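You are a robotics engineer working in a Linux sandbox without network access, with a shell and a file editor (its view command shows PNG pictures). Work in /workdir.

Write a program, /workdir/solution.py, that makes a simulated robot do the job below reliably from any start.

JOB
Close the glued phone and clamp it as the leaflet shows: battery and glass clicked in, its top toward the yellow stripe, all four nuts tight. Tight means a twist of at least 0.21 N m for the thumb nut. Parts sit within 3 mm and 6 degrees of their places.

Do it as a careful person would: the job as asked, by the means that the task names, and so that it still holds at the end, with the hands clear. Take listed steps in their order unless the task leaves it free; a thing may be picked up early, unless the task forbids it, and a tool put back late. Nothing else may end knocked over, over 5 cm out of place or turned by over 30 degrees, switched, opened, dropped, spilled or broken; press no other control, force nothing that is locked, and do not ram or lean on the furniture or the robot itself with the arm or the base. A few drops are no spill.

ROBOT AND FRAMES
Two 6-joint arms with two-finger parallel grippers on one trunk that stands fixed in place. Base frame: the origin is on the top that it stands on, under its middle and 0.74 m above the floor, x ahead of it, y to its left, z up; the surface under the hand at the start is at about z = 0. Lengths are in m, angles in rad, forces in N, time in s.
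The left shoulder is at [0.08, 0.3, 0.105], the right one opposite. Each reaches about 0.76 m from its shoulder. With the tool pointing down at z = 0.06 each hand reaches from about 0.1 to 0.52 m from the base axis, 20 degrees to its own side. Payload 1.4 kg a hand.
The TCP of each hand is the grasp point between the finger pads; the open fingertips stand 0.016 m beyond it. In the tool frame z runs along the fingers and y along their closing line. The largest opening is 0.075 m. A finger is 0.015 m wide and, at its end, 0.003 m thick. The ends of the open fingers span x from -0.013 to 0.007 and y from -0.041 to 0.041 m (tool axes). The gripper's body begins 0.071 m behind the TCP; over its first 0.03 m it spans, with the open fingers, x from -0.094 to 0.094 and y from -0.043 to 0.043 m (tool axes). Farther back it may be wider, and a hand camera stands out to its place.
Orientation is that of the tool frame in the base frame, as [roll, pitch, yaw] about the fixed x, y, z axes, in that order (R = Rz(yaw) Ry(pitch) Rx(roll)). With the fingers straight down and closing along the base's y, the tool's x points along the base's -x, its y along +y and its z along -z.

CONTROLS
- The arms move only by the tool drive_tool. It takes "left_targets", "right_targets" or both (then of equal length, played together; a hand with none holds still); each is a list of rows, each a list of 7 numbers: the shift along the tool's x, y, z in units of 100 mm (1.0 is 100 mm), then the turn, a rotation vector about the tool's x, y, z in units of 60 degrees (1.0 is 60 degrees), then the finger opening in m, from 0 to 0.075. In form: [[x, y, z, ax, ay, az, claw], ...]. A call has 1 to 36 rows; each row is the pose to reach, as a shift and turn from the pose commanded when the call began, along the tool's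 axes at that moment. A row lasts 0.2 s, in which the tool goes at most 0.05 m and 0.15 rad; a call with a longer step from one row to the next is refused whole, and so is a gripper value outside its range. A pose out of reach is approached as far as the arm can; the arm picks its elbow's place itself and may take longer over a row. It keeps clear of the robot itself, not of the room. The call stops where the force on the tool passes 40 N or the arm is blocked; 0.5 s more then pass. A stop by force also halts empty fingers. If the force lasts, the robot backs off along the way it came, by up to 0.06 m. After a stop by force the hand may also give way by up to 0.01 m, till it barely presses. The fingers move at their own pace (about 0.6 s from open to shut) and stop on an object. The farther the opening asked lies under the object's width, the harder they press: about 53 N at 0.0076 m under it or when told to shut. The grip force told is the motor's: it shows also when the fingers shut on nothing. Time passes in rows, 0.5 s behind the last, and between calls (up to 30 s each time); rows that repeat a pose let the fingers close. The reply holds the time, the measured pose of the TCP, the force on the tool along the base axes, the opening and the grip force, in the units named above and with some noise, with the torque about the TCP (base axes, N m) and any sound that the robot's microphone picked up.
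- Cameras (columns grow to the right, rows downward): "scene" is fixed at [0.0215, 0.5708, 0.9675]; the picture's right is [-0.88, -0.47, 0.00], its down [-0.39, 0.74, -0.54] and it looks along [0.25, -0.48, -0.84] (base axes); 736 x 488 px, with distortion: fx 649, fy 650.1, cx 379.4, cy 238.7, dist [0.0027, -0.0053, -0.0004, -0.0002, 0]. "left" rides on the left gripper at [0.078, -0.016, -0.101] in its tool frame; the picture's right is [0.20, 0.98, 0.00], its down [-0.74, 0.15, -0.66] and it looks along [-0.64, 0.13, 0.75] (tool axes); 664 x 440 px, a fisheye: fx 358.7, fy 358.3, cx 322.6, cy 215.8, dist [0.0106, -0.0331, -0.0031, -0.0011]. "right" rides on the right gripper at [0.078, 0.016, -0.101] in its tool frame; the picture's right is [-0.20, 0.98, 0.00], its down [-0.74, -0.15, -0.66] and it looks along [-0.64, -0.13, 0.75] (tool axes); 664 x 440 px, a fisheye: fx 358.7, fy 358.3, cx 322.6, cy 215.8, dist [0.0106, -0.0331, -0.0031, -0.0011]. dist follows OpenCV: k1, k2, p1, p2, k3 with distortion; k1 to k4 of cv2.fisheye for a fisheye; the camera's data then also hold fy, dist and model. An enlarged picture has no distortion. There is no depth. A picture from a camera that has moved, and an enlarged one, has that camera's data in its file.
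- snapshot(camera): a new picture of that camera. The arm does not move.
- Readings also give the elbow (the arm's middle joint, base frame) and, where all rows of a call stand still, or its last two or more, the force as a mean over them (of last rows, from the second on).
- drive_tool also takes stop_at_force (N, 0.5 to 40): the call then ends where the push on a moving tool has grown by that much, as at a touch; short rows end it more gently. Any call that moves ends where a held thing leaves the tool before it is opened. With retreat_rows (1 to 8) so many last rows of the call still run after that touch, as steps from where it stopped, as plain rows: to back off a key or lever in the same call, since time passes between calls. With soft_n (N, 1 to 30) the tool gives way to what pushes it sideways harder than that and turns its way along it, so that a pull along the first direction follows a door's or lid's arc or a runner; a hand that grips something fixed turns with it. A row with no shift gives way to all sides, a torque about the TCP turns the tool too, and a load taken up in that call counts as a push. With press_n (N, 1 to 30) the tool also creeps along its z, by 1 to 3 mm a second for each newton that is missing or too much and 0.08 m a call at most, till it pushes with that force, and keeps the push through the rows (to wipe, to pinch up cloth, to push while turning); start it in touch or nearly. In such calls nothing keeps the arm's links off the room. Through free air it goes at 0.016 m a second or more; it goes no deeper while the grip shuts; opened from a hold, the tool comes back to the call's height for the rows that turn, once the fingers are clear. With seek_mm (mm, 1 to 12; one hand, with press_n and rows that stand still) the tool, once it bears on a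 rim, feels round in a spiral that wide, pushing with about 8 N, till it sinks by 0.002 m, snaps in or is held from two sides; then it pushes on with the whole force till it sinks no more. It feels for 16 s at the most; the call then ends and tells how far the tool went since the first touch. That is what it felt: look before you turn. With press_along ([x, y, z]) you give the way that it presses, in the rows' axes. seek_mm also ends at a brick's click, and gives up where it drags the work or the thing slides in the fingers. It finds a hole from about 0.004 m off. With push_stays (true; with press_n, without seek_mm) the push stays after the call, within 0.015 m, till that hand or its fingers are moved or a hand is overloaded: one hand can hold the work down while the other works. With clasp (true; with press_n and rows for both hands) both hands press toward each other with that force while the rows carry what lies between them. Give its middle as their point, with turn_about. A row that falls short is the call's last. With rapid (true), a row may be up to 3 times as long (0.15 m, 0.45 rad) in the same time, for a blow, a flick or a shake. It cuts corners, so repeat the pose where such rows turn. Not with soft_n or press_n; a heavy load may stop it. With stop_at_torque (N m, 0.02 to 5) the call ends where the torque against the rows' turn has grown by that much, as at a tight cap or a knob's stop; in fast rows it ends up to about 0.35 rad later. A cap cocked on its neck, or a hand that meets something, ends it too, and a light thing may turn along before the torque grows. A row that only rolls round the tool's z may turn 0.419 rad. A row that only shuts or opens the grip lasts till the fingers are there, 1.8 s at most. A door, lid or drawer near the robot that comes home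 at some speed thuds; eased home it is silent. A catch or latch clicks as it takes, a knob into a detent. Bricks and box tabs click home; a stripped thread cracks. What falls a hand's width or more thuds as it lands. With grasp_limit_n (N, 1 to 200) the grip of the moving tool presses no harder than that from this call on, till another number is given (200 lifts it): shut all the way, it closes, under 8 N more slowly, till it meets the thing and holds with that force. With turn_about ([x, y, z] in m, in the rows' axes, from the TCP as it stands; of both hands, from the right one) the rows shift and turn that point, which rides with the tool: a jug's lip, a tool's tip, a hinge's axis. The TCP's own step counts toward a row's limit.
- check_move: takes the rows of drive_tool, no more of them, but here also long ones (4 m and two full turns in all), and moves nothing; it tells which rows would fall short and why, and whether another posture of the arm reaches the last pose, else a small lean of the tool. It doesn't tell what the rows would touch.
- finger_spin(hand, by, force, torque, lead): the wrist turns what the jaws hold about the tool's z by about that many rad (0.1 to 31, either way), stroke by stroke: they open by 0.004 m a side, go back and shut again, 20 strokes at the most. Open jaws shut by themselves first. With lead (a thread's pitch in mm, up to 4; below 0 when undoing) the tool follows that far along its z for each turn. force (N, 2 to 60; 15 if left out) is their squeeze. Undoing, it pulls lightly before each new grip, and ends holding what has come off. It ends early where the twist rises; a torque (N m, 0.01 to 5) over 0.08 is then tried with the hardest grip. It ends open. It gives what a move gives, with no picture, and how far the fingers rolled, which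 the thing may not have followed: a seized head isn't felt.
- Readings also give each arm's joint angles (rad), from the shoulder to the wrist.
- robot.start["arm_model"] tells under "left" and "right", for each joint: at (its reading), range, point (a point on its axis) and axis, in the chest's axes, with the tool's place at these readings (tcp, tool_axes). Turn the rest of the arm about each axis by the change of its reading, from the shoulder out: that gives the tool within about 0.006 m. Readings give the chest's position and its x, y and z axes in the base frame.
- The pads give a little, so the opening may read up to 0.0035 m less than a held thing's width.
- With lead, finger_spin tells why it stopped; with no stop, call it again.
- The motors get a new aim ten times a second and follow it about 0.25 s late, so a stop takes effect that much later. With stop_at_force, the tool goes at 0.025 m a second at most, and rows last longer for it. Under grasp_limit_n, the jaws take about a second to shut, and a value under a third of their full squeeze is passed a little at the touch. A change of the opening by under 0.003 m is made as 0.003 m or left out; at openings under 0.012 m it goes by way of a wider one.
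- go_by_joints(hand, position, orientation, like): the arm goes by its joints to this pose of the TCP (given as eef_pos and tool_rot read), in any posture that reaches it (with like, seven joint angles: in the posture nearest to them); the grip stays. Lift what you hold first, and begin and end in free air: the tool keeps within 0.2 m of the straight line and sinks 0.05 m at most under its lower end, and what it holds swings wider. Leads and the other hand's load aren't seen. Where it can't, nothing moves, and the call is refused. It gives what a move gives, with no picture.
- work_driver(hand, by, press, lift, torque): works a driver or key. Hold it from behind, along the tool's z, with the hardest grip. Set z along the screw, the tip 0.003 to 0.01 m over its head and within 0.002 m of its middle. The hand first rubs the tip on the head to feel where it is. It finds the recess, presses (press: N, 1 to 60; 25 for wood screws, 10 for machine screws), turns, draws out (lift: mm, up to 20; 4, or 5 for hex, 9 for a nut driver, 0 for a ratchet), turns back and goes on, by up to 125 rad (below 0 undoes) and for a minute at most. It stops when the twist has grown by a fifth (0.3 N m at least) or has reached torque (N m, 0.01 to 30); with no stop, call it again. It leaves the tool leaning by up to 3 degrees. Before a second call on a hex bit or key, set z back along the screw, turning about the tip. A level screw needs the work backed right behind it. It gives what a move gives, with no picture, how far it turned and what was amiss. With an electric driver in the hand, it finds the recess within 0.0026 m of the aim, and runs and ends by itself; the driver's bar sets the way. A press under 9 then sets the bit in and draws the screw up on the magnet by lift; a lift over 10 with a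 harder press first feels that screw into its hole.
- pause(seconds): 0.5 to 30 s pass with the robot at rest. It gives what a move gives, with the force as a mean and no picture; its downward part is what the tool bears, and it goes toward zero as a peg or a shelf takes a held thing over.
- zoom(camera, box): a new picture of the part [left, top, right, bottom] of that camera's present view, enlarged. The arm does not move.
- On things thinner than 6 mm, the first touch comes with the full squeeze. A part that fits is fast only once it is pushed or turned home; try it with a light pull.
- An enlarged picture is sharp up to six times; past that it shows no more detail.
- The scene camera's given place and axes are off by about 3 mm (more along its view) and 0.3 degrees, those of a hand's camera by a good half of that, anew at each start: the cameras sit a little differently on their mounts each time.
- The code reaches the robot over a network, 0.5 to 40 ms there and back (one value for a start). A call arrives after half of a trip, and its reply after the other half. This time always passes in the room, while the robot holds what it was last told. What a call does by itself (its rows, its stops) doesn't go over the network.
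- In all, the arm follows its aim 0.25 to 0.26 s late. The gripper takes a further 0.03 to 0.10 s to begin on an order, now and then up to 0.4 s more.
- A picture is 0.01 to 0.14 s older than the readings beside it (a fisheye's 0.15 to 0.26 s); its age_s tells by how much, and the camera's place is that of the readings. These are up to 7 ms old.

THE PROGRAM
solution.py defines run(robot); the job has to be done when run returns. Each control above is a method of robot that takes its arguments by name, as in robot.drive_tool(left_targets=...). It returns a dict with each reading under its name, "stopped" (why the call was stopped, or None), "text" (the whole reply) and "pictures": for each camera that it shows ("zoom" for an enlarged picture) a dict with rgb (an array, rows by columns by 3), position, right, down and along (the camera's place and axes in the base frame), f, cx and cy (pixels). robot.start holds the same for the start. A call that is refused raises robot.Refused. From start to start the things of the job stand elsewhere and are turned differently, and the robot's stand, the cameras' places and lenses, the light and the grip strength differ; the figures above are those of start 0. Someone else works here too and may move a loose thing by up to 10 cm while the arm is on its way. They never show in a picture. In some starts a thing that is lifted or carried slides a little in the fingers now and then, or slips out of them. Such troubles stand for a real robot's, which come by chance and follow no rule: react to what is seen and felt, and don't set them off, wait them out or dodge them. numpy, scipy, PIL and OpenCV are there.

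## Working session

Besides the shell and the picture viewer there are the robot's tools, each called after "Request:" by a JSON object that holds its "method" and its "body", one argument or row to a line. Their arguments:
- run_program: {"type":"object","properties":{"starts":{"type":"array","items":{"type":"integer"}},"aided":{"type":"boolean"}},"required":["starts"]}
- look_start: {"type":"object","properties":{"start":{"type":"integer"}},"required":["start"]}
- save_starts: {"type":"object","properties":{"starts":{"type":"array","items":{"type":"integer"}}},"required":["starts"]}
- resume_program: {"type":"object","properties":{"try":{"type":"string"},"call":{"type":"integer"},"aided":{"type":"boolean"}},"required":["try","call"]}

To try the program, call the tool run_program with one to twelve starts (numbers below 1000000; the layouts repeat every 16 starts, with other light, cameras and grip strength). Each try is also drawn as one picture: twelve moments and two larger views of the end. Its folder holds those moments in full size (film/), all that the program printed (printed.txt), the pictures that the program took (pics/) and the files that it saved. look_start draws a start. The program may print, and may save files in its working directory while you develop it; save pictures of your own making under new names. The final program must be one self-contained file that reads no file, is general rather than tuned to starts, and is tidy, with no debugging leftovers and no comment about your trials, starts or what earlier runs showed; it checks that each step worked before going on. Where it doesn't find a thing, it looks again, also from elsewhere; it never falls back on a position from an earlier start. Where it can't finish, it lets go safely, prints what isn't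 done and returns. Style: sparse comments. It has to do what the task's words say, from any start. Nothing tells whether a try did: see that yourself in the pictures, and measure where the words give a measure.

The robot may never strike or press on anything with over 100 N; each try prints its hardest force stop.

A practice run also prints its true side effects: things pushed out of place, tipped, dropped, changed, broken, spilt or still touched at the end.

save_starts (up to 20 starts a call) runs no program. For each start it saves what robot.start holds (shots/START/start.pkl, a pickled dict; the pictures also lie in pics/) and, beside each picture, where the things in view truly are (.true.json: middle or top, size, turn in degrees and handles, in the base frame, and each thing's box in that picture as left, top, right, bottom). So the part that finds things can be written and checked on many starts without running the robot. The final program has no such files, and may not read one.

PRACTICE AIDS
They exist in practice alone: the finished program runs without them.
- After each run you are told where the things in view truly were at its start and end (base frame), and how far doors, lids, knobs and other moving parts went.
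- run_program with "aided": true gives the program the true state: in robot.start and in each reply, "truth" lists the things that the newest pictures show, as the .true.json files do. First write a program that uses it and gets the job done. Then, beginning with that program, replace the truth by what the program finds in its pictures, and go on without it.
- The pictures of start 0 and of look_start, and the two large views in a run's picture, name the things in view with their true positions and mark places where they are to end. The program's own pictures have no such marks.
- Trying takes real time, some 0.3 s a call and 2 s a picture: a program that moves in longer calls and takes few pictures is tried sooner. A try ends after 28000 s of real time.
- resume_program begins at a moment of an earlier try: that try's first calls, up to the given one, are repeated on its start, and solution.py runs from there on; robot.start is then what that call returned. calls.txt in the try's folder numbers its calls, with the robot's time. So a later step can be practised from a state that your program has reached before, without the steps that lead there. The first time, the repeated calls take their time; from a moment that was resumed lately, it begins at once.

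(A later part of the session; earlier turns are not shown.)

```bash
cd /workdir; cat src/d_arm.py src/e_plan.py
```

```text
# ---------------------------------------------------------------- what is believed about cameras, arms and parts

class Trouble(Exception):
    """A step went wrong and may be tried again."""


class Belief:
    """Joint covariance of the errors of all arms, cameras and parts (an error-state Kalman filter)."""

    def __init__(self):
        self.P = np.zeros((0, 0))

    def add(self, sigma):
        self.P = np.pad(self.P, (0, len(sigma)))
        index = np.arange(len(self.P) - len(sigma), len(self.P))
        self.loosen(index, sigma)
        return index

    def loosen(self, index, sigma, keep=1.0):
        self.P[index] *= np.reshape(keep, (-1, 1))
        self.P[:, index] *= keep
        self.P[index, index] += np.square(sigma)

    def sight_line(self, eye, part):
        """The part's pose in the camera, and how that depends on all errors."""
        def seen_with(dx):
            return inv(eye.camera(eye.x + dx)) @ part.pose

        T, eps = seen_with(0), 1e-5
        H = np.zeros((6, len(self.P)))
        H[:, eye.index] = np.transpose([unstep(inv(T) @ seen_with(eps * e)) for e in np.eye(len(eye.x))]) / eps
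        H[:, part.index] = np.eye(6)
        return T, H

    def expect(self, eye, part):
        """The part's pose in the camera, how far it may be off, and what an offset tells about all errors."""
        T, H = self.sight_line(eye, part)
        spread = np.linalg.cholesky(H @ self.P @ H.T + np.diag((UNITS * eye.noise) ** 2))
        return T, spread, np.linalg.solve(spread, H @ self.P).T

    def pin(self, eye, part, yaw):
        """Takes it as known in which direction the camera has the part and, within yaw, how it is turned."""
        T, H = self.sight_line(eye, part)
        ray = np.r_[unit(inv(T)[:3, 3]), 0, 0, 0]
        doubt = np.diag((UNITS * [3, 3, 3, 100, 100, yaw]) ** 2) + np.outer(ray, ray)
        self.P -= self.P @ H.T @ np.linalg.solve(H @ self.P @ H.T + doubt, H @ self.P)


class SceneCamera:
    name, held = "scene", None
    noise = np.array([0.4, 0.4, 0.4, 0.1, 0.1, 0.1])

    def __init__(self, belief, picture):
        self.mount = picture.pose
        self.x = np.zeros(6)
        self.index = belief.add(UNITS * [3, 3, 5, 0.3, 0.3, 0.3])

    def camera(self, x=None):
        return self.mount @ step(self.x if x is None else x)

    def absorb(self, dx):
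        self.x = self.x + dx


class Part:
    def __init__(self, belief, kind, T, sigma):
        self.belief, self.kind, self.pose = belief, kind, T
        self.index = belief.add(UNITS * sigma)
        self.slot = None

    def put(self, T, sigma):
        self.pose = T
        self.belief.loosen(self.index, UNITS * sigma, keep=0.0)

    def absorb(self, dx):
        self.pose = self.pose @ step(dx)


# ---------------------------------------------------------------- an arm

PLAY = DEG * np.array([0.2, 0.1, 0.1, 0.15, 0.17, 0.12])
LAG = DEG * np.array([0.2, 0.4, 0.42, 0.35, 0.35, 0.3])
JITTER = DEG * np.array([0.09, 0.15, 0.17, 0.14, 0.12, 0.14])
WANDER = 0.15 * DEG
STIFFNESS = np.array([80, 80, 80, 10, 10, 10])
Q_MID = np.array([0.0, 0.5, 1.5, 1.2, 0.0, 0.0])
JOINT_SETS = [np.flatnonzero([k >> j & 1 for j in range(6)]) for k in range(1, 64)]
WIDE_OPEN = 0.075


class Wire:
    """The line to the robot; keeps its newest readings."""

    def __init__(self, robot):
        self.robot, self.readings, self.sounds = robot, robot.start, ""

    def call(self, control, **args):
        try:
            reply = getattr(self.robot, control)(**args)
        except self.robot.Refused as refusal:
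            raise Trouble(f"{control} refused: {refusal}")
        if "t" in reply:
            self.readings = reply
            self.sounds += str(reply.get("heard") or "")
        return reply

    def pause(self):
        self.call("pause", seconds=0.5)

    def picture(self, camera, box=None):
        if box is None:
            return Picture(self.call("snapshot", camera=camera)["pictures"][camera])
        return Picture(self.call("zoom", camera=camera, box=[int(round(v)) for v in box])["pictures"]["zoom"])


class Arm:
    """Moves in true poses. Its errors x are: stand, joint offsets, joint gains, passing joint errors, tool."""
    noise = np.array([0.12, 0.12, 0.12, 0.06, 0.06, 0.06])

    def __init__(self, wire, belief, name, picture):
        self.wire, self.belief, self.name = wire, belief, name
        self.command = self.reading
        self.link = inverse(name, self.reading)
        self.mount = inv(self.reading) @ picture.pose
        self.jaws = self.opening
        self.x = np.zeros(30)
        self.index = belief.add(np.r_[UNITS * [1.5, 1.5, 1.5, 0.15, 0.15, 0.15], DEG * np.array([1.5, 2, 2, 2.5, 1.5, 3]),
                                      DEG * np.array([0.3, 0.8, 0.8, 0.8, 0.3, 0.3]), [WANDER] * 6,
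                                      UNITS * [1, 1, 1, 0.2, 0.2, 0.2]])
        self.held = self.grip = None
        self.busy = True

    @property
    def reading(self):
        r = self.wire.readings
        return pose(Rotation.from_euler("xyz", r[self.name + "_tool_rot"]).as_matrix(), r[self.name + "_eef_pos"])

    @property
    def opening(self):
        return self.wire.readings[self.name + "_opening"]

    @property
    def force(self):
        r = self.wire.readings
        return np.array(r.get(self.name + "_mean force", r[self.name + "_wrist_force"]))

    @property
    def torque(self):
        return np.array(self.wire.readings[self.name + "_wrist_torque"])

    @property
    def pose(self):
        return self.model(self.link, self.x)

    def model(self, q, x):
        return step(x[:6]) @ forward(self.name, q + x[6:12] + x[12:18] * (q - Q_MID) + x[18:24]) @ step(x[24:])

    def joints(self, T):
        x = self.x
        q = inverse(self.name, inv(step(x[:6])) @ T @ inv(step(x[24:])))
        return (q - x[6:12] - x[18:24] + x[12:18] * Q_MID) / (1 + x[12:18])

    def camera(self, x=None):
        return self.model(self.link, self.x if x is None else x) @ self.mount

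    def absorb(self, dx):
        self.x = self.x + dx

    def hand(self, seen=False, spread=None):
        """Palm and fingers as bodies before the hand's camera."""
        palm = Body(PALM, inv(self.mount), spread=spread, seen=False, margin=1.2 * MM)
        return [palm] + [Body(FINGERS[g], shift(0, g * self.opening / 2, 0), palm, seen=seen, margin=1.2 * MM)
                         for g in (1, -1)]

    def note(self, way):
        """Takes up the gear play along the way gone and ages the passing errors."""
        before, q = self.link, inverse(self.name, self.reading)
        for aim in way:
            self.link = np.clip(self.link, aim - PLAY - LAG, aim + PLAY + LAG)
        self.link = np.clip(self.link, q - PLAY, q + PLAY)
        moved = np.abs(np.diff([before, *way, self.link], axis=0)).sum(0) if len(way) > 4 else np.abs(self.link - before)
        keep = np.exp(-moved / (12 * DEG)) * (1 - 0.1 * np.minimum(moved / (0.3 * DEG), 1))
        self.x[18:24] *= keep
        self.belief.loosen(self.index[18:24], WANDER * np.sqrt(1 - keep ** 2), keep)

    def send(self, aims, jaws=None, **options):
        """Plays joint aims as rows; returns why the robot stopped, if it did."""
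        jaws = np.broadcast_to(self.jaws if jaws is None else jaws, len(aims))
        rows, last, q = [], self.command, inverse(self.name, self.command)
        for aim, width in zip(aims, jaws):
            d = unstep(inv(last) @ forward(self.name, aim))
            n = int(max(norm(d[:3]) / 0.045, norm(d[3:]) / 0.146)) + 1
            rows += [(q + (aim - q) * k / n, width) for k in range(1, n + 1)]
            last, q = forward(self.name, aim), aim
        while rows:
            count = len(rows) if len(rows) <= 36 else min(36, len(rows) - 4)
            batch, rows = rows[:count], rows[count:]
            targets = [[*map(float, unstep(inv(self.command) @ forward(self.name, q)) / (UNITS * ([100] * 3 + [60] * 3))),
                        float(np.clip(width, 0, WIDE_OPEN))] for q, width in batch]
            stopped = self.wire.call("drive_tool", **{self.name + "_targets": targets}, **options)["stopped"]
            self.jaws = batch[-1][1]
            self.command = self.reading if stopped else forward(self.name, batch[-1][0])
            self.note([] if stopped else [q for q, _ in batch])
            if stopped:
                return stopped
        return None

    def aims(self, way):
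        """Joint aims that run ahead of a way by the friction's lag; idle joints keep their aim."""
        lead = np.clip((inverse(self.name, self.command) - self.link) / (PLAY + LAG), -1, 1)
        aims = []
        for a, b in zip([self.link, *way], way):
            lead = np.clip(lead + (b - a) / (0.08 * DEG), -1, 1)
            aims.append(np.clip(b + lead * (PLAY + LAG), Q_LOW, Q_HIGH))
        return aims

    def follow(self, way, jaws=None, rest=2):
        if np.isnan(way).any():
            raise Trouble("out of reach")
        aims = self.aims(way)
        stopped = self.send(aims + aims[-1:] * rest, jaws)
        if stopped:
            raise Trouble(stopped)

    def reach(self, T):
        """Joint angles for this pose, leaning the tool about its tip as little as the joints demand."""
        tip = apply(T, [0, 0, TIP])
        axis = unit(np.cross(tip - ROOT[self.name], UP))
        leans = DEG * np.r_[np.arange(0, 10, 0.25), np.arange(10, 60), -np.arange(0.25, 10, 0.25), -np.arange(10, 40)]
        poses = np.tile(shift(*tip), (len(leans), 1, 1))
        poses[:, :3, :3] = Rotation.from_rotvec(np.outer(leans, axis)).as_matrix() @ T[:3, :3]
        q = self.joints(poses @ shift(0, 0, -TIP))
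        return q[np.argmax(np.minimum(leeway(q), 1.2 * DEG) - 0.001 * np.abs(leans))]

    def line(self, goal, pace=10 * MM):
        start = self.pose
        d = unstep(inv(start) @ goal)
        n = int(max(norm(d[:3]) / pace, norm(d[3:]) / 0.12)) + 1
        return [self.reach(blend(start, goal, k / n)) for k in range(1, n + 1)]

    def loaded(self, q, force):
        """The joint aim that makes the fingertips push with this force when they are held at q."""
        return q + jacobian(self.name, q, (0, 0, TIP))[:3].T @ force / STIFFNESS

    def glide(self, goal, pace=10 * MM, jaws=None, rest=2):
        self.follow(self.line(goal, pace), jaws, rest)

    def set_jaws(self, width, rest=2, **options):
        stopped = self.send([inverse(self.name, self.command)] * (1 + rest), width, **options)
        if stopped:
            raise Trouble(stopped)

    def miss(self, goal, point):
        now = self.pose
        return np.r_[apply(goal, point) - apply(now, point), rotvec(goal @ inv(now))]

    def settle(self, goal, tolerance, point=(0, 0, TIP), tries=8):
        """Nudges as few joints as will do till a point of the tool is within tolerance (mm, degrees; base axes)."""
        tolerance, boost = UNITS * tolerance, np.zeros(6)
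        leaning = self.model(self.reach(goal), self.x)
        goal = shift(*(apply(goal, point) - apply(leaning, point))) @ leaning
        for done in range(tries):
            miss = self.miss(goal, point) / tolerance
            if np.abs(miss).max() < 1:
                return done
            J = jacobian(self.name, self.link, point) / tolerance[:, None]
            best = (np.inf, None, None)
            for joints in JOINT_SETS:
                dq = np.linalg.lstsq(J[:, joints], miss, rcond=None)[0]
                cost = norm(miss - J[:, joints] @ dq) ** 2 + norm(J[:, joints] * JITTER[joints]) ** 2
                best = min(best, (cost, joints, dq), key=lambda b: b[0])
            _, joints, dq = best
            aim, before = inverse(self.name, self.command), self.link
            aim[joints] = before[joints] + dq + np.sign(dq) * (PLAY + LAG + boost)[joints]
            stopped = self.send([np.clip(aim, Q_LOW, Q_HIGH)] * 3)
            if stopped:
                raise Trouble(stopped)
            stuck = (self.link - before)[joints] / dq < 0.35
            boost[joints] = np.where(stuck, boost[joints] + 0.1 * DEG, 0)
        return tries


# ---------------------------------------------------------------- room for the hand

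def hand_points():
    """Points under one finger (y from its pad) and under the rest of the hand, in the tool's frame."""
    finger = []
    for z in np.r_[np.arange(16, -4, -2.5), np.arange(-4, -60, -5)]:
        back = np.interp(-z, [-16, 19, 46, 60], [-5.5, -35, -64, -94])
        thick = np.interp(-z, [-16, 19, 46, 60], [3, 9.5, 22, 24])
        n = int((7 - back) / 7) + 2
        finger += [(x, y, z) for x in np.linspace(back, 7, n) for y in (0, thick)]
        finger += [(x, y, z) for x in (back, 7) for y in np.arange(6, thick, 6)]
    body = [(x, y, -58) for x in np.linspace(-96, 16, 15) for y in np.linspace(-50, 50, 13)]
    body += [(x, y, -78) for x in np.linspace(20, 100, 9) for y in np.linspace(-40, 40, 9)]
    body += [(x, y, z) for x, y in ring(-44, 0, 45, 12) for z in (-130, -190, -250)]
    body += [(100, y, -125) for y in (-40, 0, 40)]
    return np.array(finger) * MM, np.array(body) * MM


FINGER_POINTS, BODY_POINTS = hand_points()


def hand_cloud(opening):
    finger = FINGER_POINTS + [0, opening / 2, 0]
    return np.vstack([finger, finger * [1, -1, 1], BODY_POINTS])


class Terrain:
    """Heights of everything on the table, one cell per mm."""
    corner, cells = np.array([-0.2, -1.0]), (1100, 1900)

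    def __init__(self, solids):
        self.height = np.zeros(self.cells, np.uint8)
        for points in sorted(solids, key=lambda p: p[:, 2].max()):
            outline = cv2.convexHull(np.round((points[:, :2] - self.corner)[:, ::-1] / MM).astype(np.int32))
            cv2.fillConvexPoly(self.height, outline, int(np.clip(np.ceil(points[:, 2].max() / MM - 0.3), 0, 255)))
        self.grown = {}

    def under(self, points, margin):
        if margin not in self.grown:
            self.grown[margin] = cv2.dilate(self.height, cv2.getStructuringElement(
                cv2.MORPH_ELLIPSE if margin < 5 else cv2.MORPH_RECT, (2 * margin + 1,) * 2))
        cell = np.clip(np.round((points[..., :2] - self.corner) / MM), 0, np.array(self.cells) - 1).astype(int)
        return self.grown[margin][cell[..., 0], cell[..., 1]] * MM

    def clearance(self, poses, cloud, margin, floor=0.0):
        """Height of each pose's lowest point over whatever stands within margin (mm) of it."""
        points = cloud @ np.swapaxes(poses[..., :3, :3], -1, -2) + poses[..., None, :3, 3]
        under = self.under(points, margin)
        return (np.minimum(points[..., 2], 0.254) - np.where(under > 0, np.maximum(under, floor), floor)).min(-1)

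    def elbow_room(self, arm, q):
        out = SHOULDER + UPPER * np.sin(q[:, 1:2])
        return self.under(ROOT[arm.name][:2] + out * np.c_[np.cos(q[:, 0]), np.sin(q[:, 0])], 65) < 0.25


# ---------------------------------------------------------------- choosing grips and ways

TILTS = DEG * np.array([0, 5, 10, 15, 20, 25, 30, 35, -5, -10, -15, -20, -25])


class Grip:
    """The tool's pose in the part's frame, leaning about the line on which the fingers close."""

    def __init__(self, grip, tilt):
        x, y, z, yaw, width, cost = grip
        self.width, self.tilt = width * MM, tilt
        self.cost = cost + (tilt / (18 * DEG)) ** 2 * (1 if tilt > 0 else 1.5)
        self.pose = tool_down(MM * np.array([x, y, z + 5.5 * abs(np.sin(tilt))]), yaw * DEG, tilt) @ shift(0, 0, -TIP)


def strain(arm, poses, lift, opening, terrain):
    """What it costs to stand at each pose and to rise from it by lift; infinite where that can't be done."""
    q = arm.joints(poses)
    room = np.minimum(leeway(q), leeway(arm.joints(raised(poses, lift))))
    cost = np.where(room > 3 * DEG, (np.maximum(12 * DEG - room, 0) / (7 * DEG)) ** 2, np.inf)
    able, cloud = np.flatnonzero(np.isfinite(cost)), hand_cloud(opening)
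    for some in (able[k:k + 100] for k in range(0, len(able), 100)):
        tight = terrain.clearance(poses[some], cloud, 2, floor=0.5 * MM)
        roomy = terrain.clearance(poses[some], cloud[cloud[:, 2] < 5 * MM], 7)
        clear = (tight > -0.01 * MM) & terrain.elbow_room(arm, q[some])
        cost[some] += np.where(clear, np.clip((6 * MM - roomy) / (8 * MM), 0, 2), np.inf)
    return cost


def eased(arm, corners, pace):
    """Rows along a polyline of joint angles that start and end gently."""
    corners = np.array(corners)
    poses = [forward(arm.name, q) for q in corners]
    need = [max(norm(d[:3]) / pace, norm(d[3:]) / 0.135, np.abs(b - a).max() / 0.16, 1e-6)
            for a, b, d in zip(corners, corners[1:], (unstep(inv(A) @ B) for A, B in zip(poses, poses[1:])))]
    along = np.r_[0, np.cumsum(need)]
    n = int(along[-1]) + 3
    speed = np.minimum(np.minimum(np.arange(1, n + 1), np.arange(n, 0, -1)) / 3, 1)
    at = np.cumsum(speed) / speed.sum() * along[-1]
    return list(np.stack([np.interp(at, along, corners[:, j]) for j in range(6)], 1))


def route(arm, goal, terrain, cloud, pace):
    """Up, across at the lowest height that is clear, and down to the goal."""
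    start = arm.pose

    def column(T, z):
        n = int(max(z - T[2, 3], 0) / 0.02) + 1
        return [arm.reach(raised(T, max(z - T[2, 3], 0) * k / n)) for k in range(1, n + 1)]

    def drawn_in(T, z, radius):
        out = (T[:3, 3] - ROOT[arm.name]) * [1, 1, 0]
        return arm.reach(shift(*(out * (np.clip(norm(out), 0.2, radius) / norm(out) - 1))) @ raised(T, max(z - T[2, 3], 0)))

    best = (-np.inf, None)
    for z, radius in [(z, None) for z in (0.07, 0.09, 0.11, 0.13)] + [(z, r) for r in (0.36, 0.26) for z in (0.12, 0.16)]:
        up, down = column(start, z), column(goal, z)[::-1]
        via = [up[-1]] + ([drawn_in(T, z, radius) for T in (start, goal)] if radius else []) + [down[0]]
        if leeway(np.array(via)).min() < -1 * DEG:
            continue
        across = [a + (b - a) * s for a, b in zip(via, via[1:])
                  for s in np.linspace(0, 1, int(np.abs(b - a).max() / 0.06) + 2)]
        poses = np.array([arm.model(q, arm.x) for q in across])
        clear = terrain.clearance(poses, cloud, 12, floor=28 * MM) - ~terrain.elbow_room(arm, np.array(across))
        best = max(best, (clear.min(), [arm.link] + up + across + down + [arm.reach(goal)]), key=lambda b: b[0])
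        if best[0] > 12 * MM:
            break
    if best[0] < -20 * MM:
        raise Trouble("no clear way")
    return eased(arm, best[1], pace)
```

```bash
cd /workdir; cat src/g_bench.py src/h_job.py
```

```text
# ---------------------------------------------------------------- the bench: seeing and moving

ON_TABLE = np.array([6, 6, 0.6, 0.3, 0.3, 6])
ANYHOW = np.array([6, 6, 4, 6, 6, 6])
AS_SEEN = np.array([0.3, 0.3, 0.2, 0.2, 0.2, 0.3])
SEATED = np.array([1.0, 1.0, 0.3, 0.2, 0.2, 1.0])
ASKEW = np.array([3, 3, 3, 4, 4, 4])
IN_GRIP = np.array([1, 0.3, 1, 0.8, 1.5, 0.8])


class Slot:
    """A place in the clamp, the heights at which its part engages and is let go, and the aim's tolerance (mm)."""

    def __init__(self, kind, x, y, z, yaw, entry, release, tolerance):
        self.kind, self.pose = kind, flat(x * MM, y * MM, z * MM, yaw * DEG)
        self.entry, self.drop, self.tolerance = (entry - z) * MM, (release - z) * MM, tolerance
        self.part = self.seat = None
        self.done = False


class Bench:
    def __init__(self, robot):
        self.wire, self.belief = Wire(robot), Belief()
        self.first = {name: Picture(data) for name, data in robot.start["pictures"].items()}
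        self.scene = SceneCamera(self.belief, self.first["scene"])
        self.arms = [Arm(self.wire, self.belief, name, self.first[name]) for name in ("left", "right")]
        self.parts, self.fixtures, self.slots, self.base = [], [], [], None

    def add(self, kind, T, sigma):
        self.parts.append(Part(self.belief, kind, T, sigma))
        return self.parts[-1]

    def lying(self):
        return [p for p in self.parts if p.slot is None and all(arm.held is not p for arm in self.arms)]

    def terrain(self, without=(), mover=None):
        placed = [(p.kind, p.pose) for p in self.lying() if p not in without]
        placed += [(s.kind, self.base.pose @ s.seat) for s in self.slots if s.part and s.part not in without]
        solids = [apply(T, hull) for kind, T in placed for hull in kind.shape.hulls]
        solids += [np.c_[ring(x, y, r), np.full(16, z)]
                   for x, y, r, z in [(0, 0, 0.055, 0.3)] + [(*ROOT[a.name][:2], 0.05, 0.15) for a in self.arms]]
        solids += [apply(arm.pose, hand_cloud(arm.opening)) + 0.2 * UP for arm in self.arms if mover not in (None, arm)]
        return Terrain(solids + self.fixtures)

    # ------------------------------------------------------------ seeing

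    def staged(self, eye, part, T, spread, slip, extra):
        """The bodies that a picture of this part shows or is hidden by."""
        main = Body(part.kind.shape, T, spread=spread)
        bodies = {part: main}
        if part is self.base:
            for slot in self.slots:
                if slot.part:
                    bodies[slot.part] = Body(slot.kind.shape, slot.seat, main, loose(*extra.get(slot.part, AS_SEEN)))
        for other in self.lying():
            if other is not part and norm((other.pose - part.pose)[:2, 3]) < other.kind.radius + part.kind.radius + 0.03:
                bodies[other] = Body(other.kind.shape, T @ inv(part.pose) @ other.pose, seen=False, margin=2 * MM)
        if eye is not self.scene:
            bodies["palm"], bodies["finger"], bodies["thumb"] = eye.hand()
            if eye.held:
                bodies["grip"] = Body(None, shift(0, 0, TIP), bodies["palm"], loose(*(slip * IN_GRIP)))
                bodies[eye.held] = Body(eye.held.kind.shape, shift(0, 0, -TIP) @ eye.grip, bodies["grip"], margin=0.8 * MM)
        return bodies

    def match(self, eye, pictures, part, slip=1.0, extra=None, tries=4):
        """Fits a part, what is in the hand and the extra seated parts, from several first guesses."""
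        extra = extra or {}
        T, spread, gain = self.belief.expect(eye, part)
        sizes = np.linalg.norm(spread, axis=1)
        off = max((sizes[:3].max() + sizes[3:].max() * part.kind.radius) / MM, slip if eye.held else 0,
                  *(sigma[0] for sigma in extra.values()))
        reach = [r for r in (16, 8, 4) if r < 4 * off] + [2, 1.2]
        rng, best = np.random.default_rng(0), (-np.inf, None)
        for attempt in range(tries):
            bodies = self.staged(eye, part, T, spread, slip, extra)
            free = [bodies[key] for key in (part, "grip", *extra) if key in bodies]
            for body in free if attempt else ():
                body.z = rng.normal(size=len(body.z)) * 0.8
            fit(pictures, list(bodies.values()), reach)
            wanted = [bodies[key].support for key in (part, eye.held, *extra) if key]
            best = max(best, (sum(wanted) - 0.003 * sum(norm(b.z) ** 2 for b in free), bodies), key=lambda b: b[0])
            if min(wanted) > 0.9:
                break
        return best[1], gain

    def trust(self, eye, part, bodies, gain):
        main = bodies[part]
        dx = gain @ main.z
        for thing in [self.scene, *self.arms, *self.parts]:
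            thing.absorb(dx[thing.index])
        self.belief.P -= gain @ (np.eye(6) - main.cov) @ gain.T
        if eye.held and bodies[eye.held].support > 0.5:
            eye.grip = eye.mount @ bodies[eye.held].pose

    def zoom(self, eye, points, margin=20):
        """A picture of just the part of the view that holds these points."""
        frame = self.first[eye.name]
        uv = frame.project(apply(inv(eye.camera()), points))
        low, high = np.maximum(uv.min(0) - margin, 0), np.minimum(uv.max(0) + margin, frame.size)
        shape = frame.size / frame.size[1] if eye is self.scene else np.ones(2)
        size = max(((high - low) / shape).max(), 82 if eye is self.scene else 130) * shape
        if size[1] > 400:
            return self.wire.picture(eye.name)
        corner = np.clip((low + high - size) / 2, 0, frame.size - size)
        return self.wire.picture(eye.name, np.r_[corner, corner + size])

    def look(self, eye, part, focus=None, patient=True, **options):
        """Sees a part about where it is expected and updates all beliefs. Returns the fitted bodies or None."""
        self.belief.loosen(part.index, UNITS * ([0.1, 0.1, 0, 0, 0, 0.04] if part is self.base else [0.3, 0.3, 0, 0, 0, 0.3]))
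        for again in (False, True)[:1 + patient]:
            if part is self.base and eye is not self.scene:
                pictures = [self.wire.picture(eye.name)] + ([] if focus is None else [self.zoom(eye, focus)])
            else:
                pictures = [self.zoom(eye, apply(part.pose, part.kind.shape.points), 50 if again else 30)]
            bodies, gain = self.match(eye, pictures, part, **options)
            main = bodies[part]
            if main.support > part.kind.proof and main.matched > 14 and (again or norm(main.z) < 4.5):
                self.trust(eye, part, bodies, gain)
                return bodies
            if patient and not again:
                self.wire.pause()
                self.belief.loosen(part.index, UNITS * [3, 3, 1, 0.5, 0.5, 2])
                options["tries"] = 12
        return None

    def find_fingers(self, arm, pictures):
        """Corrects the camera's place on the hand from pictures of the open fingers."""
        mount = Body(None, np.eye(4), spread=loose(1.5, 1.5, 2.2, 0.12, 0.12, 0.12))
        palm, *fingers = arm.hand(seen=True)
        palm.parent, palm.shape = mount, None
        fit(pictures, [mount, palm, *fingers], (6, 3, 1.5, 1))
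        arm.mount = inv(palm.pose)
        return min(f.support for f in fingers)

    # ------------------------------------------------------------ moving

    def travel(self, arm, goal, jaws=None):
        for other in self.arms:
            if other is not arm and other.busy:
                self.park(other)
        self.carry(arm, goal, jaws)
        arm.busy = True
        self.wire.pause()

    def carry(self, arm, goal, jaws=None):
        cloud = hand_cloud(max(arm.opening, jaws or 0))
        if arm.held:
            cloud = np.vstack([cloud, apply(arm.grip, arm.held.kind.shape.edges[::2, 0])])
        way = route(arm, goal, self.terrain(mover=arm), cloud, 0.028 if arm.held else 0.042)
        widths = None if jaws is None else [arm.jaws if k < len(way) // 2 else jaws for k in range(len(way) + 1)]
        arm.follow(way, widths, rest=1)

    def park(self, arm):
        az = 0.0 if arm.name == "left" else -35 * DEG
        self.carry(arm, tool_down(ROOT[arm.name] * [1, 1, 0] + [0.18 * np.cos(az), 0.18 * np.sin(az), 0.15], az))
        arm.busy = False


# ---------------------------------------------------------------- the job

ROOM = 14 * MM
LOOSE_ROOM = 5 * MM
CLICK = 1.5 * MM


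class Job(Bench):
    def __init__(self, robot):
        super().__init__(robot)
        self.slots = [Slot(CRADLE, -50.7, 0, 15.4, 180, 22.5, 15, 0.7), Slot(CRADLE, 50.7, 0, 15.4, 0, 22.5, 15, 0.7),
                      Slot(PHONE, 0, 0, 23, 0, 38, 23, 0.9), Slot(BATTERY, 1.7, 0, 26, 0, 26, 26.5, 0.45),
                      Slot(GLASS, 0, 0, 30, 0, 36.5, 31, 0.7), Slot(PAD, 0, 0, 32.6, 0, 38, 32.6, 0.8)]
        self.slots += [Slot(SLEEVE, x, y, 15.4, 0, STUD_TOP, 21, 0.6) for x, y in STUDS]
        self.slots += [Slot(BAR, x, 0, 43.5, 0, STUD_TOP, 44.5, 0.6) for x in (-42, 42)]
        self.slots += [Slot(NUT, x, y, 53.6, 0, STUD_TOP, 58, 0.45) for x, y in STUDS]
        self.phone = self.slots[2]

    # ------------------------------------------------------------ calibration

    def calibrate(self, arm):
        """Views the base with the wrist rolled three ways."""
        out = (self.base.pose[:3, 3] - ROOT[arm.name]) * [1, 1, 0]
        az = np.arctan2(out[1], out[0])
        for roll, height in ((0, 0.14), (55, 0.13), (-55, 0.12), (0, 0.11)):
            p = ROOT[arm.name] * [1, 1, 0] + unit(out) * min(norm(out) - 0.03, 0.46) + height * UP
            look = self.base.pose[:3, 3] - p
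            self.travel(arm, tool_down(p, az + roll * DEG * (1 if norm(look[:2]) < 0.06 else 0.6)))
            self.look(arm, self.base, tries=14)

    # ------------------------------------------------------------ planning

    def options(self, kind, T, lift, room, terrain, grips):
        """For each arm and grip: the lowest strain over the part's like turns, and that turn."""
        found = {}
        for arm in self.arms:
            if norm((T[:3, 3] - ROOT[arm.name])[:2]) < 0.7:
                for grip in grips:
                    cost = strain(arm, T @ kind.alike @ grip.pose, lift, min(grip.width + room, WIDE_OPEN), terrain)
                    if np.isfinite(cost.min()):
                        found[arm, grip] = (cost.min(), kind.alike[cost.argmin()])
        return found

    def plan(self, part, slots):
        """The easiest way to bring a part to one of these slots: cost, arm, grip, turn, slot, turn."""
        terrain = self.terrain(without=[part])
        grips = [Grip(g, t) for g in part.kind.grips for t in TILTS]
        takes = self.options(part.kind, part.pose, 20 * MM, ROOM, terrain, grips)
        plans = []
        for slot in slots:
            gives = self.options(part.kind, self.above(slot, slot.drop), slot.entry + 6 * MM - slot.drop, LOOSE_ROOM, terrain, grips)
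            plans += [(takes[key][0] + cost + key[1].cost, *key, takes[key][1], slot, way)
                      for key, (cost, way) in gives.items() if key in takes]
        return min(plans, key=lambda p: p[0], default=None)

    def above(self, slot, lift):
        """The pose of a part lifted from its place; battery and glass go by the phone."""
        T = slot.pose
        if slot.kind in (BATTERY, GLASS):
            T = flat(*self.phone.seat[:2, 3], 0, yaw_of(self.phone.seat)) @ T
        return self.base.pose @ raised(T, lift)

    # ------------------------------------------------------------ taking

    def take(self, arm, part, grip, way):
        def goal(lift=0.0):
            return raised(part.pose @ way @ grip.pose, lift)

        def sight(**options):
            if not self.look(arm, part, **options):
                raise Trouble("the part isn't where it was")

        above = part.kind.height - apply(grip.pose, [0, 0, TIP])[2] + 8 * MM
        self.travel(arm, goal(above + 14 * MM), WIDE_OPEN)
        sight(tries=10)
        arm.glide(goal(above), jaws=min(grip.width + ROOM, WIDE_OPEN))
        sight()
        arm.settle(goal(above), [1.5, 1.5, 3, 1.5, 1.5, 1.5])
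        arm.glide(goal(1.5 * MM), 6 * MM)
        sight()
        arm.settle(goal(), [1.2, 1.2, part.kind.give, 0.9, 0.9, 1.2])
        held = inv(arm.pose) @ part.pose @ way
        arm.set_jaws(0.0, rest=3)
        if abs(arm.opening - grip.width + 1.5 * MM) > 3.5 * MM:
            raise Trouble("missed the grip")
        arm.held, arm.grip = part, shift(0, -apply(held @ grip.pose, [0, 0, TIP])[1], 0) @ held
        arm.glide(raised(arm.pose, 18 * MM), 5 * MM)

    # ------------------------------------------------------------ placing

    def sight_load(self, arm, slot, slip):
        """Sees the held part and the clamp in one view."""
        here = arm.pose @ arm.grip
        focus = np.vstack([apply(raised(here, z), slot.kind.shape.points) for z in (0, -12 * MM)])
        extra = {self.phone.part: 2 * AS_SEEN} if slot.kind is BATTERY else {}
        seen = self.look(arm, self.base, focus, slip=slip, extra=extra, tries=8 if slip > 1 else 3)
        if not seen or seen[arm.held].support < 0.5:
            raise Trouble("can't see the part over its place")
        for part in extra:
            part.slot.seat = seen[part].local

    def offset(self, arm, slot, way):
        """How the held part lies to its place, in mm and degrees."""
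        return unstep(inv(self.above(slot, 0) @ way) @ arm.pose @ arm.grip) / UNITS

    def line_up(self, arm, slot, way, lift, height=1.5):
        yaw = 30 if slot.kind in (SLEEVE, NUT) else slot.tolerance / slot.kind.radius * MM / DEG
        for attempt in range(5):
            self.sight_load(arm, slot, 0.7)
            tolerance = np.array([slot.tolerance, slot.tolerance, height, 1.2, 1.2, yaw]) * (1 + 0.1 * attempt)
            if arm.settle(self.above(slot, lift) @ way @ inv(arm.grip), tolerance, arm.grip[:3, 3], tries=5) == 0:
                break

    def bring(self, arm, slot, way):
        lift = max(slot.entry + 14 * MM, STUD_TOP * MM + 6 * MM - slot.pose[2, 3])
        self.travel(arm, self.above(slot, lift) @ way @ inv(arm.grip))
        self.sight_load(arm, slot, 2.0)

    def insert(self, arm, slot, way):
        def go(lift, pace):
            goal = self.above(slot, lift) @ way @ inv(arm.grip)
            arm.glide(goal, pace)
            return -arm.miss(goal, arm.grip[:3, 3])[2]

        self.bring(arm, slot, way)
        for _ in range(5):
            go(slot.entry + 3 * MM, 6 * MM)
            self.line_up(arm, slot, way, slot.entry + 3 * MM)
            if slot.entry - slot.drop < 10 * MM or go(slot.entry - 6 * MM, 3 * MM) < 3.5 * MM:
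                go(slot.drop, 4 * MM)
                if slot.kind is BATTERY:
                    self.line_up(arm, slot, way, slot.drop + 0.3 * MM, 0.8)
                self.sight_load(arm, slot, 1.0)
                off = self.offset(arm, slot, way)
                print("  lowered", np.round(off, 1), arm.force)
                if off[2] < slot.drop / MM + 2.5 and norm(off[:2]) < 2.5:
                    return
        raise Trouble("the part won't go in")

    def let_go(self, arm):
        arm.set_jaws(min(arm.opening + 1.5 * MM + LOOSE_ROOM, WIDE_OPEN))
        arm.held = None
        self.withdraw(arm)

    def withdraw(self, arm):
        arm.glide(raised(arm.pose, 16 * MM), 4 * MM, rest=0)
        arm.glide(raised(arm.pose, 20 * MM), 8 * MM, WIDE_OPEN)

    def inspect(self, arm, slot):
        """Sees whether the part sits in its place; returns its offset in mm and degrees, or None."""
        focus = apply(self.base.pose @ slot.seat, slot.kind.shape.points)
        seen = self.look(arm, self.base, focus, extra={slot.part: SEATED}, tries=8)
        if seen and seen[slot.part].support > 0.6:
            slot.seat = seen[slot.part].local
            offs = [unstep(inv(self.above(slot, 0) @ way) @ self.base.pose @ slot.seat) / UNITS for way in slot.kind.alike]
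            off = min(offs, key=lambda o: abs(o[5]))
            print("  seated", np.round(off, 1), round(seen[slot.part].support, 2))
            return off
        return None

    def fill(self, kind):
        slots = [s for s in self.slots if s.kind is kind and not s.part]
        plans = [(self.plan(p, slots), p) for p in self.lying() if p.kind is kind]
        (cost, arm, grip, way_in, slot, way_out), part = min((p for p in plans if p[0]), key=lambda p: p[0][0])
        print(kind.name, arm.name, round(cost, 1), "tilt", round(grip.tilt / DEG))
        self.take(arm, part, grip, way_in)
        self.insert(arm, slot, way_out)
        slot.part, part.slot, slot.seat = part, slot, inv(self.base.pose) @ self.above(slot, 0) @ way_out
        self.let_go(arm)
        self.inspect(arm, slot)
        return arm, slot

    # ------------------------------------------------------------ clicking in

    def press(self, slot, x=0.0):
        """Pushes on the part with the fingertips till it snaps."""
        def goal(lift):
            return self.base.pose @ slot.seat @ shift(x, 0, slot.kind.height + lift) @ grip.pose

        terrain, choices = self.terrain(without=[slot.part]), []
        for arm in self.arms:
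            for grip in (Grip((0, 0, 0, yaw, 13, 0), tilt) for yaw in range(0, 360, 30) for tilt in TILTS):
                cost = strain(arm, goal(0)[None], 20 * MM, grip.width, terrain)[0] + 2 * grip.cost + 0.3 * (not arm.busy)
                if np.isfinite(cost) and leeway(arm.loaded(arm.joints(goal(0)), -36 * UP)) > 0:
                    choices.append((cost, arm, grip))
        if not choices:
            raise Trouble("out of reach")
        _, arm, grip = min(choices, key=lambda c: c[0])
        print("press", arm.name, round(grip.tilt / DEG))
        self.travel(arm, goal(30 * MM), grip.width)
        self.look(arm, self.base)
        arm.glide(goal(4 * MM), 6 * MM)
        self.look(arm, self.base)
        arm.settle(goal(4 * MM), [1.5, 1.5, 2, 2, 2, 4])
        arm.glide(goal(-2 * MM), 2 * MM)
        touch, push, self.wire.sounds = inverse(arm.name, arm.reading), 0.0, ""
        for level in (8, 12, 16, 20, 23, 26, 29, 32, 34):
            start, push = push, push + np.clip(level - arm.force[2], 1, 9)
            aims = [arm.loaded(touch, -f * UP) for f in (*np.linspace(start, push, 3), push, push)]
            stopped = arm.send(aims)
            print("  push", round(push), arm.force, arm.miss(goal(0), (0, 0, TIP)) / UNITS, self.wire.sounds)
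            if stopped or self.wire.sounds:
                break
        arm.send([arm.loaded(touch, -f * UP) for f in np.linspace(push, -2, 6)])
        self.withdraw(arm)
        if "snap" in self.wire.sounds:
            slot.seat = raised(slot.seat, -CLICK)
        return arm
```

```bash
cd /workdir; cat dev/load.py dev/hooks.py dev/fake.py dev/t16.py dev/t14.py dev/t15.py dev/refine.py
```

```text
import glob as _g
for _f in sorted(_g.glob('/workdir/src/*.py')): exec(compile(open(_f).read(),_f,'exec'))
exec(compile(open('/workdir/dev/hooks.py').read(),'hooks','exec'))
import pickle,time,os,sys,traceback
np.set_printoptions(precision=2,suppress=True,linewidth=200)
NAMES={'clamp base':BASE,'end cradle':CRADLE,'glued phone':PHONE,'front glass':GLASS,'slim battery pack':BATTERY,'pressure pad':PAD,'clamp bar':BAR,'stop sleeve':SLEEVE,'thumb nut':NUT}
def truepose(t): return flat(*t['centre'][:2],t['foot_top_z'][0],(t['yaw']+15*(t['name']=='thumb nut'))*DEG)
def draw(pic,bodies,k=1,crop=False):
    e=Edges(pic,bodies); im=cv2.resize(pic.rgb,None,fx=k,fy=k,interpolation=cv2.INTER_CUBIC)
    if len(e.X)==0: return im
    o,s=e.search(3*e.pixel); hit=((abs(o)<1.32*e.pixel)&(s>0.15)).any(1)
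    for (u,v),h in zip(e.uv,hit): cv2.circle(im,(int(((u+.5)*k-.5)*16),int(((v+.5)*k-.5)*16)),14,(0,255,255) if h else (255,0,0),-1,cv2.LINE_AA,4)
    if crop:
        lo=np.maximum(e.uv.min(0)-15,0)*k; hi=(e.uv.max(0)+15)*k; im=im[int(lo[1]):int(hi[1]),int(lo[0]):int(hi[0])]
    return im
def tile(ims,name,cols=3,w=600,h=450):
    out=np.zeros((h*((len(ims)+cols-1)//cols),w*cols,3),'u1')
    for i,m in enumerate(ims):
        k=min(w/m.shape[1],h/m.shape[0]); m=cv2.resize(m,(int(m.shape[1]*k),int(m.shape[0]*k)),interpolation=cv2.INTER_AREA if k<1 else cv2.INTER_CUBIC)
        out[i//cols*h:i//cols*h+m.shape[0],i%cols*w:i%cols*w+m.shape[1]]=m
    cv2.imwrite(name,out[...,::-1])
class DEV: calls=0; truth=[]; lastfit=None; t0=time.time(); log=None; keys=set(); job=None
def log(*a):
    if DEV.log is None: DEV.log=open('log.txt','w',buffering=1)
    DEV.log.write(f'[{DEV.calls}] '+' '.join(str(x) for x in a)+'\n')
def install():
    global fit,print
    print=log
    _call=Wire.call
    def call(self,control,**k):
        DEV.calls+=1; r=_call(self,control,**k)
        if r.get('truth'): DEV.truth=r['truth']
        new=[x for x in r if x not in DEV.keys and 'times;' not in x and x!='taken' and 'allow a turn' not in x]
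        if DEV.keys and new: log('NEWKEYS',{x:r[x] for x in new if x not in('pictures','truth')})
        DEV.keys|=set(r)
        if r.get('stopped'): log('STOP',r['stopped'])
        for line in r['text'].splitlines():
            if 'times;' not in line and not line.startswith(('stops so far','t:','force','mean','left_','right_','chest','taken','left joints','right joints')): log('TEXT',line)
        return r
    Wire.call=call
    _fit=fit
    def fit(pictures,bodies,reach):
        _fit(pictures,bodies,reach); DEV.lastfit=bodies; DEV.nfit=getattr(DEV,'nfit',0)+1
    _match=Bench.match
    def match(self,eye,pictures,part,**k):
        t=time.process_time(); n0=getattr(DEV,'nfit',0); r,gain=_match(self,eye,pictures,part,**k); B=list(r.values()); m=r[part]; held=eye.held
        log(' obs',eye.name,part.kind.name,'OK' if m.support>.6 else 'FAIL',f'sup {m.support:.2f} n {m.matched:.0f} z {norm(m.z):.1f}',np.round(m.delta/UNITS,1),
            *([f'held {r[held].support:.2f}',np.round(r['grip'].delta/UNITS,1)] if held else []),*[f'x {r[p].support:.2f}' for p in k.get('extra') or ()],f'fits {DEV.nfit-n0} {time.process_time()-t:.1f}s')
        os.makedirs('dbg',exist_ok=True); ims=[draw(p,B) for p in pictures]; H=max(i.shape[0] for i in ims)
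        cv2.imwrite(f'dbg/{DEV.calls:04d}_{part.kind.name}.jpg',np.hstack([np.pad(i,((0,H-i.shape[0]),(0,0),(0,0))) for i in ims])[...,::-1],[1,85])
        with open('obs.pkl','ab') as f: pickle.dump(dict(call=DEV.calls,eye=eye.name,kind=part.kind.name,id=int(part.index[0]),link=getattr(eye,'link',None),q=inverse(eye.name,eye.reading) if eye.name!='scene' else None,mount=eye.mount,T=m.pose,cov=m.spread@m.cov@m.spread.T,sup=m.support,part=part.pose,held=held and held.kind.name,
            bodies=[(k2 if isinstance(k2,str) else k2.kind.name,b.pose,b.seen,b.support) for k2,b in r.items()],npics=len(pictures),truth=tr(part.kind)),f)
        return r,gain
    Bench.match=match
    _settle=Arm.settle
    def settle(self,goal,tolerance,point=(0,0,TIP),**k):
        a=self.miss(goal,point)/UNITS; r=_settle(self,goal,tolerance,point,**k); log(' settle',r,np.round(a,1),'->',np.round(self.miss(goal,point)/UNITS,1)); return r
    Arm.settle=settle
def truth_survey(job):
    for arm in job.arms:
        job.park(arm)
    for arm in job.arms:
        pics=[job.first[arm.name],job.wire.picture(arm.name)]; m=arm.mount
        log('fingers',job.find_fingers(arm,pics),unstep(inv(m)@arm.mount)/UNITS)
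    T=list(job.wire.robot.start['truth'])
    job.wire.picture('scene')
    for t in DEV.truth:
        if not any(o['name']==t['name'] and norm(np.array(o['centre'])-t['centre'])<0.004 for o in T): T.append(t)
    for t in T:
        if t['name'] in NAMES:
            k=NAMES[t['name']]; p=job.add(k,truepose(t),ANYHOW if k is PAD else ON_TABLE*[.3,.3,1,1,1,.3])
            if k is BASE: job.base=p
    if not any(p.kind is GLASS for p in job.parts):
        job.add(GLASS,[p for p in job.parts if p.kind is PHONE][0].pose@shift(0,0.096,0),ON_TABLE)
    log([p.kind.name for p in job.parts])
def tr(name):
    return [(t['centre'],t['yaw'],t['tilt'],t['foot_top_z']) for t in DEV.truth if NAMES.get(t['name']) is name]
class _P(pickle.Pickler):
    def persistent_id(self,o):
        if isinstance(o,type) and globals().get(o.__name__) is o: return o.__name__
        if isinstance(o,Kind): return o.name.upper()
        if o is DEV.robot: return '@robot'
    def reducer_override(self,o):
        if not isinstance(o,type) and globals().get(type(o).__name__) is type(o):
            d=dict(o.__dict__)
            if 'blurs' in d: d['blurs']={}
            return object.__new__,(type(o),),d
        return NotImplemented
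class _U(pickle.Unpickler):
    def persistent_load(self,n): return DEV.robot if n=='@robot' else globals()[n]
def _new(c): return object.__new__(c)
def save_state(job,tag=''):
    DEV.robot=job.wire.robot; r=job.wire.readings
    job.wire.readings={k:v for k,v in r.items() if k not in('pictures','truth')}
    with open(f'state_{DEV.calls}.pkl','wb') as f: _P(f).dump(job)
    log('STATE',tag)
def load_state(robot,run,call):
    DEV.robot=robot; DEV.calls=call
    job=_U(open(f'/workdir/runs/{run}/state_{call}.pkl','rb')).load()
    if 't' in robot.start: job.wire.readings=robot.start
    return job
def loadpic(f):
    import json
    d=json.load(open(f+'.json')); d['rgb']=cv2.imread(f+'.png')[...,::-1].copy(); return Picture(d)
def multifit(p,shape,T,spread,n=30):
    rng=np.random.default_rng(0); best=None
    for k in range(n):
        b=Body(shape,inv(p.pose)@T,spread=spread); b.z=rng.normal(size=len(b.z))
        fit([p],[b],(16,8,4,2,1.2))
        if best is None or b.matched>best.matched: best=b
    return best
def ortho(p,T,z,x0,x1,y0,y1,k=10,grid=True):
    xs=np.arange(x0,x1,1/k)+.5/k; ys=np.arange(y1,y0,-1/k)-.5/k; X,Y=np.meshgrid(xs,ys)
    uv=p.project(apply(T,np.stack([X,Y,np.full_like(X,z)],-1)*MM)).astype('f4')
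    im=cv2.remap(p.rgb,uv,None,cv2.INTER_CUBIC)
    if grid:
        for x in range(int(np.ceil(x0)),int(x1)):
            u=int((x-x0)*k); cv2.line(im,(u,0),(u,12 if x%5==0 else 5),(255,255,0))
            if x%5==0: cv2.putText(im,str(x),(u-8,24),0,.35,(255,255,0))
        for y in range(int(np.ceil(y0)),int(y1)):
            v=int((y1-y)*k); cv2.line(im,(0,v),(12 if y%5==0 else 5,v),(255,255,0))
            if y%5==0: cv2.putText(im,str(y),(14,v+4),0,.35,(255,255,0))
    return im
# offline check of the planner on all layouts, with true places
exec(open('/workdir/dev/load.py').read())
import json,glob
def things(s):
    out=[]
    for f in sorted(glob.glob(f'/workdir/shots/{s}/pics/*.true.json')):
        for t in json.load(open(f))['things']:
            if not any(o['name']==t['name'] and norm(np.array(o['centre'])-t['centre'])<0.004 for o in out): out.append(t)
    return out
class R: pass
def fakejob(s):
    r=R(); r.start=pickle.load(open(f'/workdir/shots/{s}/start.pkl','rb')); job=Job(r)
    for t in things(s):
        if t['name'] in NAMES:
            k=NAMES[t['name']]; T=truepose(t); p=job.add(k,T,ON_TABLE)
            if k is BASE: job.base=p
    if not any(p.kind is GLASS for p in job.parts):
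        job.add(GLASS,[p for p in job.parts if p.kind is PHONE][0].pose@shift(0,0.096,0),ON_TABLE)
    return job
exec(open('/workdir/dev/refine.py').read())
import json
def things(s):
    out=[]
    for f in sorted(glob.glob(f'/workdir/shots/{s%16}/pics/*.true.json')):
        for t in json.load(open(f))['things']:
            if not any(o['name']==t['name'] and norm(np.array(o['centre'])-t['centre'])<0.004 for o in out): out.append(t)
    return out
class R: pass
def replay(s,verbose=False):
    run=f'017_start{s}'; cp=callpics(run); data=pickle.load(open(f'/workdir/runs/{run}/survey.pkl','rb'))
    r=R(); r.start=dict(data[0]['readings']); r.start['pictures']={}
    for n in ('scene','left','right'):
        f=f'/workdir/runs/{run}/pics/000_{n}'; d=json.load(open(f+'.json')); d['rgb']=cv2.imread(f+'.png')[...,::-1].copy(); r.start['pictures'][n]=d
    job=Survey(r); job.wire.picture=lambda n,box=None: job.first[n]; job.find_leaflet(); job.wire.pause=lambda:None
    T=things(s)
    for d in data:
        for t in d['truth']:
            if not any(o['name']==t['name'] and norm(np.array(o['centre'])-t['centre'])<0.004 for o in T): T.append(t)
    T=[t for t in T if t['name'] in NAMES]; t0=time.time(); when={}
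    for i,d in enumerate(data[:-1]):
        arm=job.arms[d['arm']=='right']; job.wire.readings=d['readings']; arm.mount=d['mount']; arm.note([arm.link]*5); arm.link=d['link']
        p=loadpic(cp[d['call']]); job.wire.picture=lambda n,box=None: p
        job.spot(arm,KINDS)
        for q in job.parts: when.setdefault(q,d['call'])
    out=[]
    for q in job.parts:
        c=[t for t in T if NAMES[t['name']] is q.kind]; t=min(c,key=lambda t:norm(np.array(t['centre'][:2])-q.pose[:2,3]),default=None)
        e=norm(np.array(t['centre'][:2])-q.pose[:2,3])/MM if t else 999
        if e>28: out.append(f"FALSE {q.kind.name}@{when[q]} {(q.pose[:3,3]/MM).round()} {e:.0f}")
        else:
            T.remove(t); a=abs(wrap(yaw_of(q.pose)-yaw_of(truepose(t)),2*np.pi/q.kind.turns))/DEG
            out.append(f'{q.kind.name[:2]}{e:.0f}'+(f'(YAW{a:.0f})' if a>6 and q.kind is not SLEEVE else ''))
    print(s,' '.join(out),'MISSED',[(t['name'],t['centre']) for t in T],f'{time.time()-t0:.0f}s')
    return job
if __name__=='__main__':
    for s in sys.argv[1:]: replay(int(s))
exec(open('/workdir/dev/fake.py').read())
for s in range(16):
    job=fakejob(s); out=[]; t=time.time()
    for slot0 in job.slots:
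        kind=slot0.kind; slots=[x for x in job.slots if x.kind is kind and not x.part]
        parts=[p for p in job.lying() if p.kind is kind]
        plans=[(job.plan(p,slots),p) for p in parts]; plans=[p for p in plans if p[0]]
        if plans:
            (cost,arm,grip,wi,slot,wo),part=min(plans,key=lambda p:p[0][0]); out.append(f'{kind.name[:3]}:{arm.name[0]}{grip.tilt/DEG:.0f}/{cost:.1f}')
        else:
            out.append(kind.name.upper()); slot=slots[0]; part=parts[0] if parts else job.add(kind,np.eye(4),ON_TABLE)
        slot.part,part.slot,slot.seat=part,slot,slot.pose
    print(s,' '.join(out),f'{time.time()-t:.0f}s')
exec(open('/workdir/dev/refine.py').read())
def observations(run):
    f=open(f'/workdir/runs/{run}/obs.pkl','rb'); out=[]
    while True:
        try: out.append(pickle.load(f))
        except EOFError: return out
KINDS={k.name:k for k in NAMES.values()}
if __name__=='__main__':
  res={}
  for run in ('012_start0','012_start6','012_start8','012_start12'):
    cp=callpics(run)
    for o in observations(run):
        if o['kind'] not in sys.argv[1:]: continue
        p=loadpic(cp[o['call']]); K=KINDS[o['kind']]
        def test(T,n,sp):
            rng=np.random.default_rng(0); best=None
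            for k in range(n):
                b=Body(K.shape,T,spread=sp); b.z=rng.normal(size=len(b.z))*(k>0)
                occ=[Body(S,P,seen=False,margin=1.2*MM) for nm,P,_,_ in o['bodies'] for S in [{'palm':PALM,'finger':FINGERS[1],'thumb':FINGERS[-1]}.get(nm)] if S]
                fit([p],[b]+occ,(8,4,2,1.2) if n>1 else (2,1.2))
                if best is None or b.support*(b.matched>14)>best.support*(best.matched>14): best=b
            return best
        a=test(o['T'],1,loose(1,1,.6,.3,.3,1)); f=[test(o['T']@shift(x,y,0),6,loose(3,3,1,.5,.5,3)) for x,y in ((0.025,0),(-0.025,0),(0,0.025),(0,-0.025))]
        res.setdefault(o['kind'],[]).append((a.support,max(b.support*(b.matched>14) for b in f)))
  for k,r in res.items():
    r=np.array(r); print(k,len(r),'true',np.sort(r[:,0])[:10],'false',np.sort(r[:,1])[-6:])
exec(open('/workdir/dev/load.py').read())
import glob,json
def callpics(run):
    """call number -> picture file"""
    calls=[int(l.split()[0]) for l in open(f'/workdir/runs/{run}/calls.txt') if l.split()[-1] in('zoom','snapshot')]
    fs=[f[:-4] for f in sorted(glob.glob(f'/workdir/runs/{run}/pics/*.png'),key=lambda f:int(os.path.basename(f).split('_')[0])) if not os.path.basename(f).startswith('000')]
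    return dict(zip(calls,fs))
def obs_calls(run,what):
    return [int(l[1:l.index(']')]) for l in open(f'/workdir/runs/{run}/log.txt') if ' obs ' in l and f' {what} OK' in l]
def refine(make,P,views,free,rounds=4,extra=lambda v:[]):
    """views: list of (picture,pose in camera); refines parameters P[free]"""
    P=dict(P); poses=[T for p,T in views]
    for it in range(rounds):
        S=make(P); rows=[]; n=len(free); A=np.zeros((n,n)); g=np.zeros(n); sup=[]
        dS=[make({**P,k:P[k]+1e-3}) for k in free]
        for i,(p,_) in enumerate(views):
            b=Body(S,poses[i],spread=loose(2,2,2,1,1,1)); fit([p],[b],(1.2,1.0)); poses[i]=b.pose; sup.append(b.support)
            b=Body(S,poses[i],spread=loose(2,2,2,1,1,1)); e=Edges(p,[b]); J=e.jacobian([b],[np.arange(6)])
            eye=inv(poses[i])[:3,3]; F=S.facing(eye)[:,0]; X=apply(poses[i],F)
            idx=np.array([np.argmin(np.abs(X-x).sum(1)) for x in e.X]); D=[]
            for s in dS:
                F2=s.facing(eye)[:,0]
                j=np.array([np.argmin(np.abs(F2-f).sum(1)) for f in F[idx]]); d=(F2[j]-F[idx])/1e-3
                d[np.abs(d).max(1)>5*MM]=0
                D.append(((d@poses[i][:3,:3].T)*e.gain).sum(1))
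            D=np.array(D).T; o,s=e.search(4*e.pixel); sg=e.pixel*(1.5 if it<2 else .8)
            bel=s*np.exp(-.5*(o/sg)**2); t=bel.sum(1)+1e-9; r=(bel*o).sum(1)/t; w=e.weight*t/(t+.15)/e.pixel**2
            H=J.T@(J*w[:,None])+np.eye(6); B=J.T@(D*w[:,None])
            A+=D.T@(D*w[:,None])-B.T@np.linalg.solve(H,B); g+=D.T@(w*r)-B.T@np.linalg.solve(H,J.T@(w*r))
        C=np.linalg.inv(A+np.eye(n)); d=C@g
        for k,x in zip(free,d): P[k]+=x
        print(it,'sup',np.round(np.mean(sup),3),np.round(np.min(sup),2))
    print(' '.join(f'{k}={P[k]:.2f}({np.sqrt(C[i,i]):.2f})' for i,k in enumerate(free)))
    return P,poses
```

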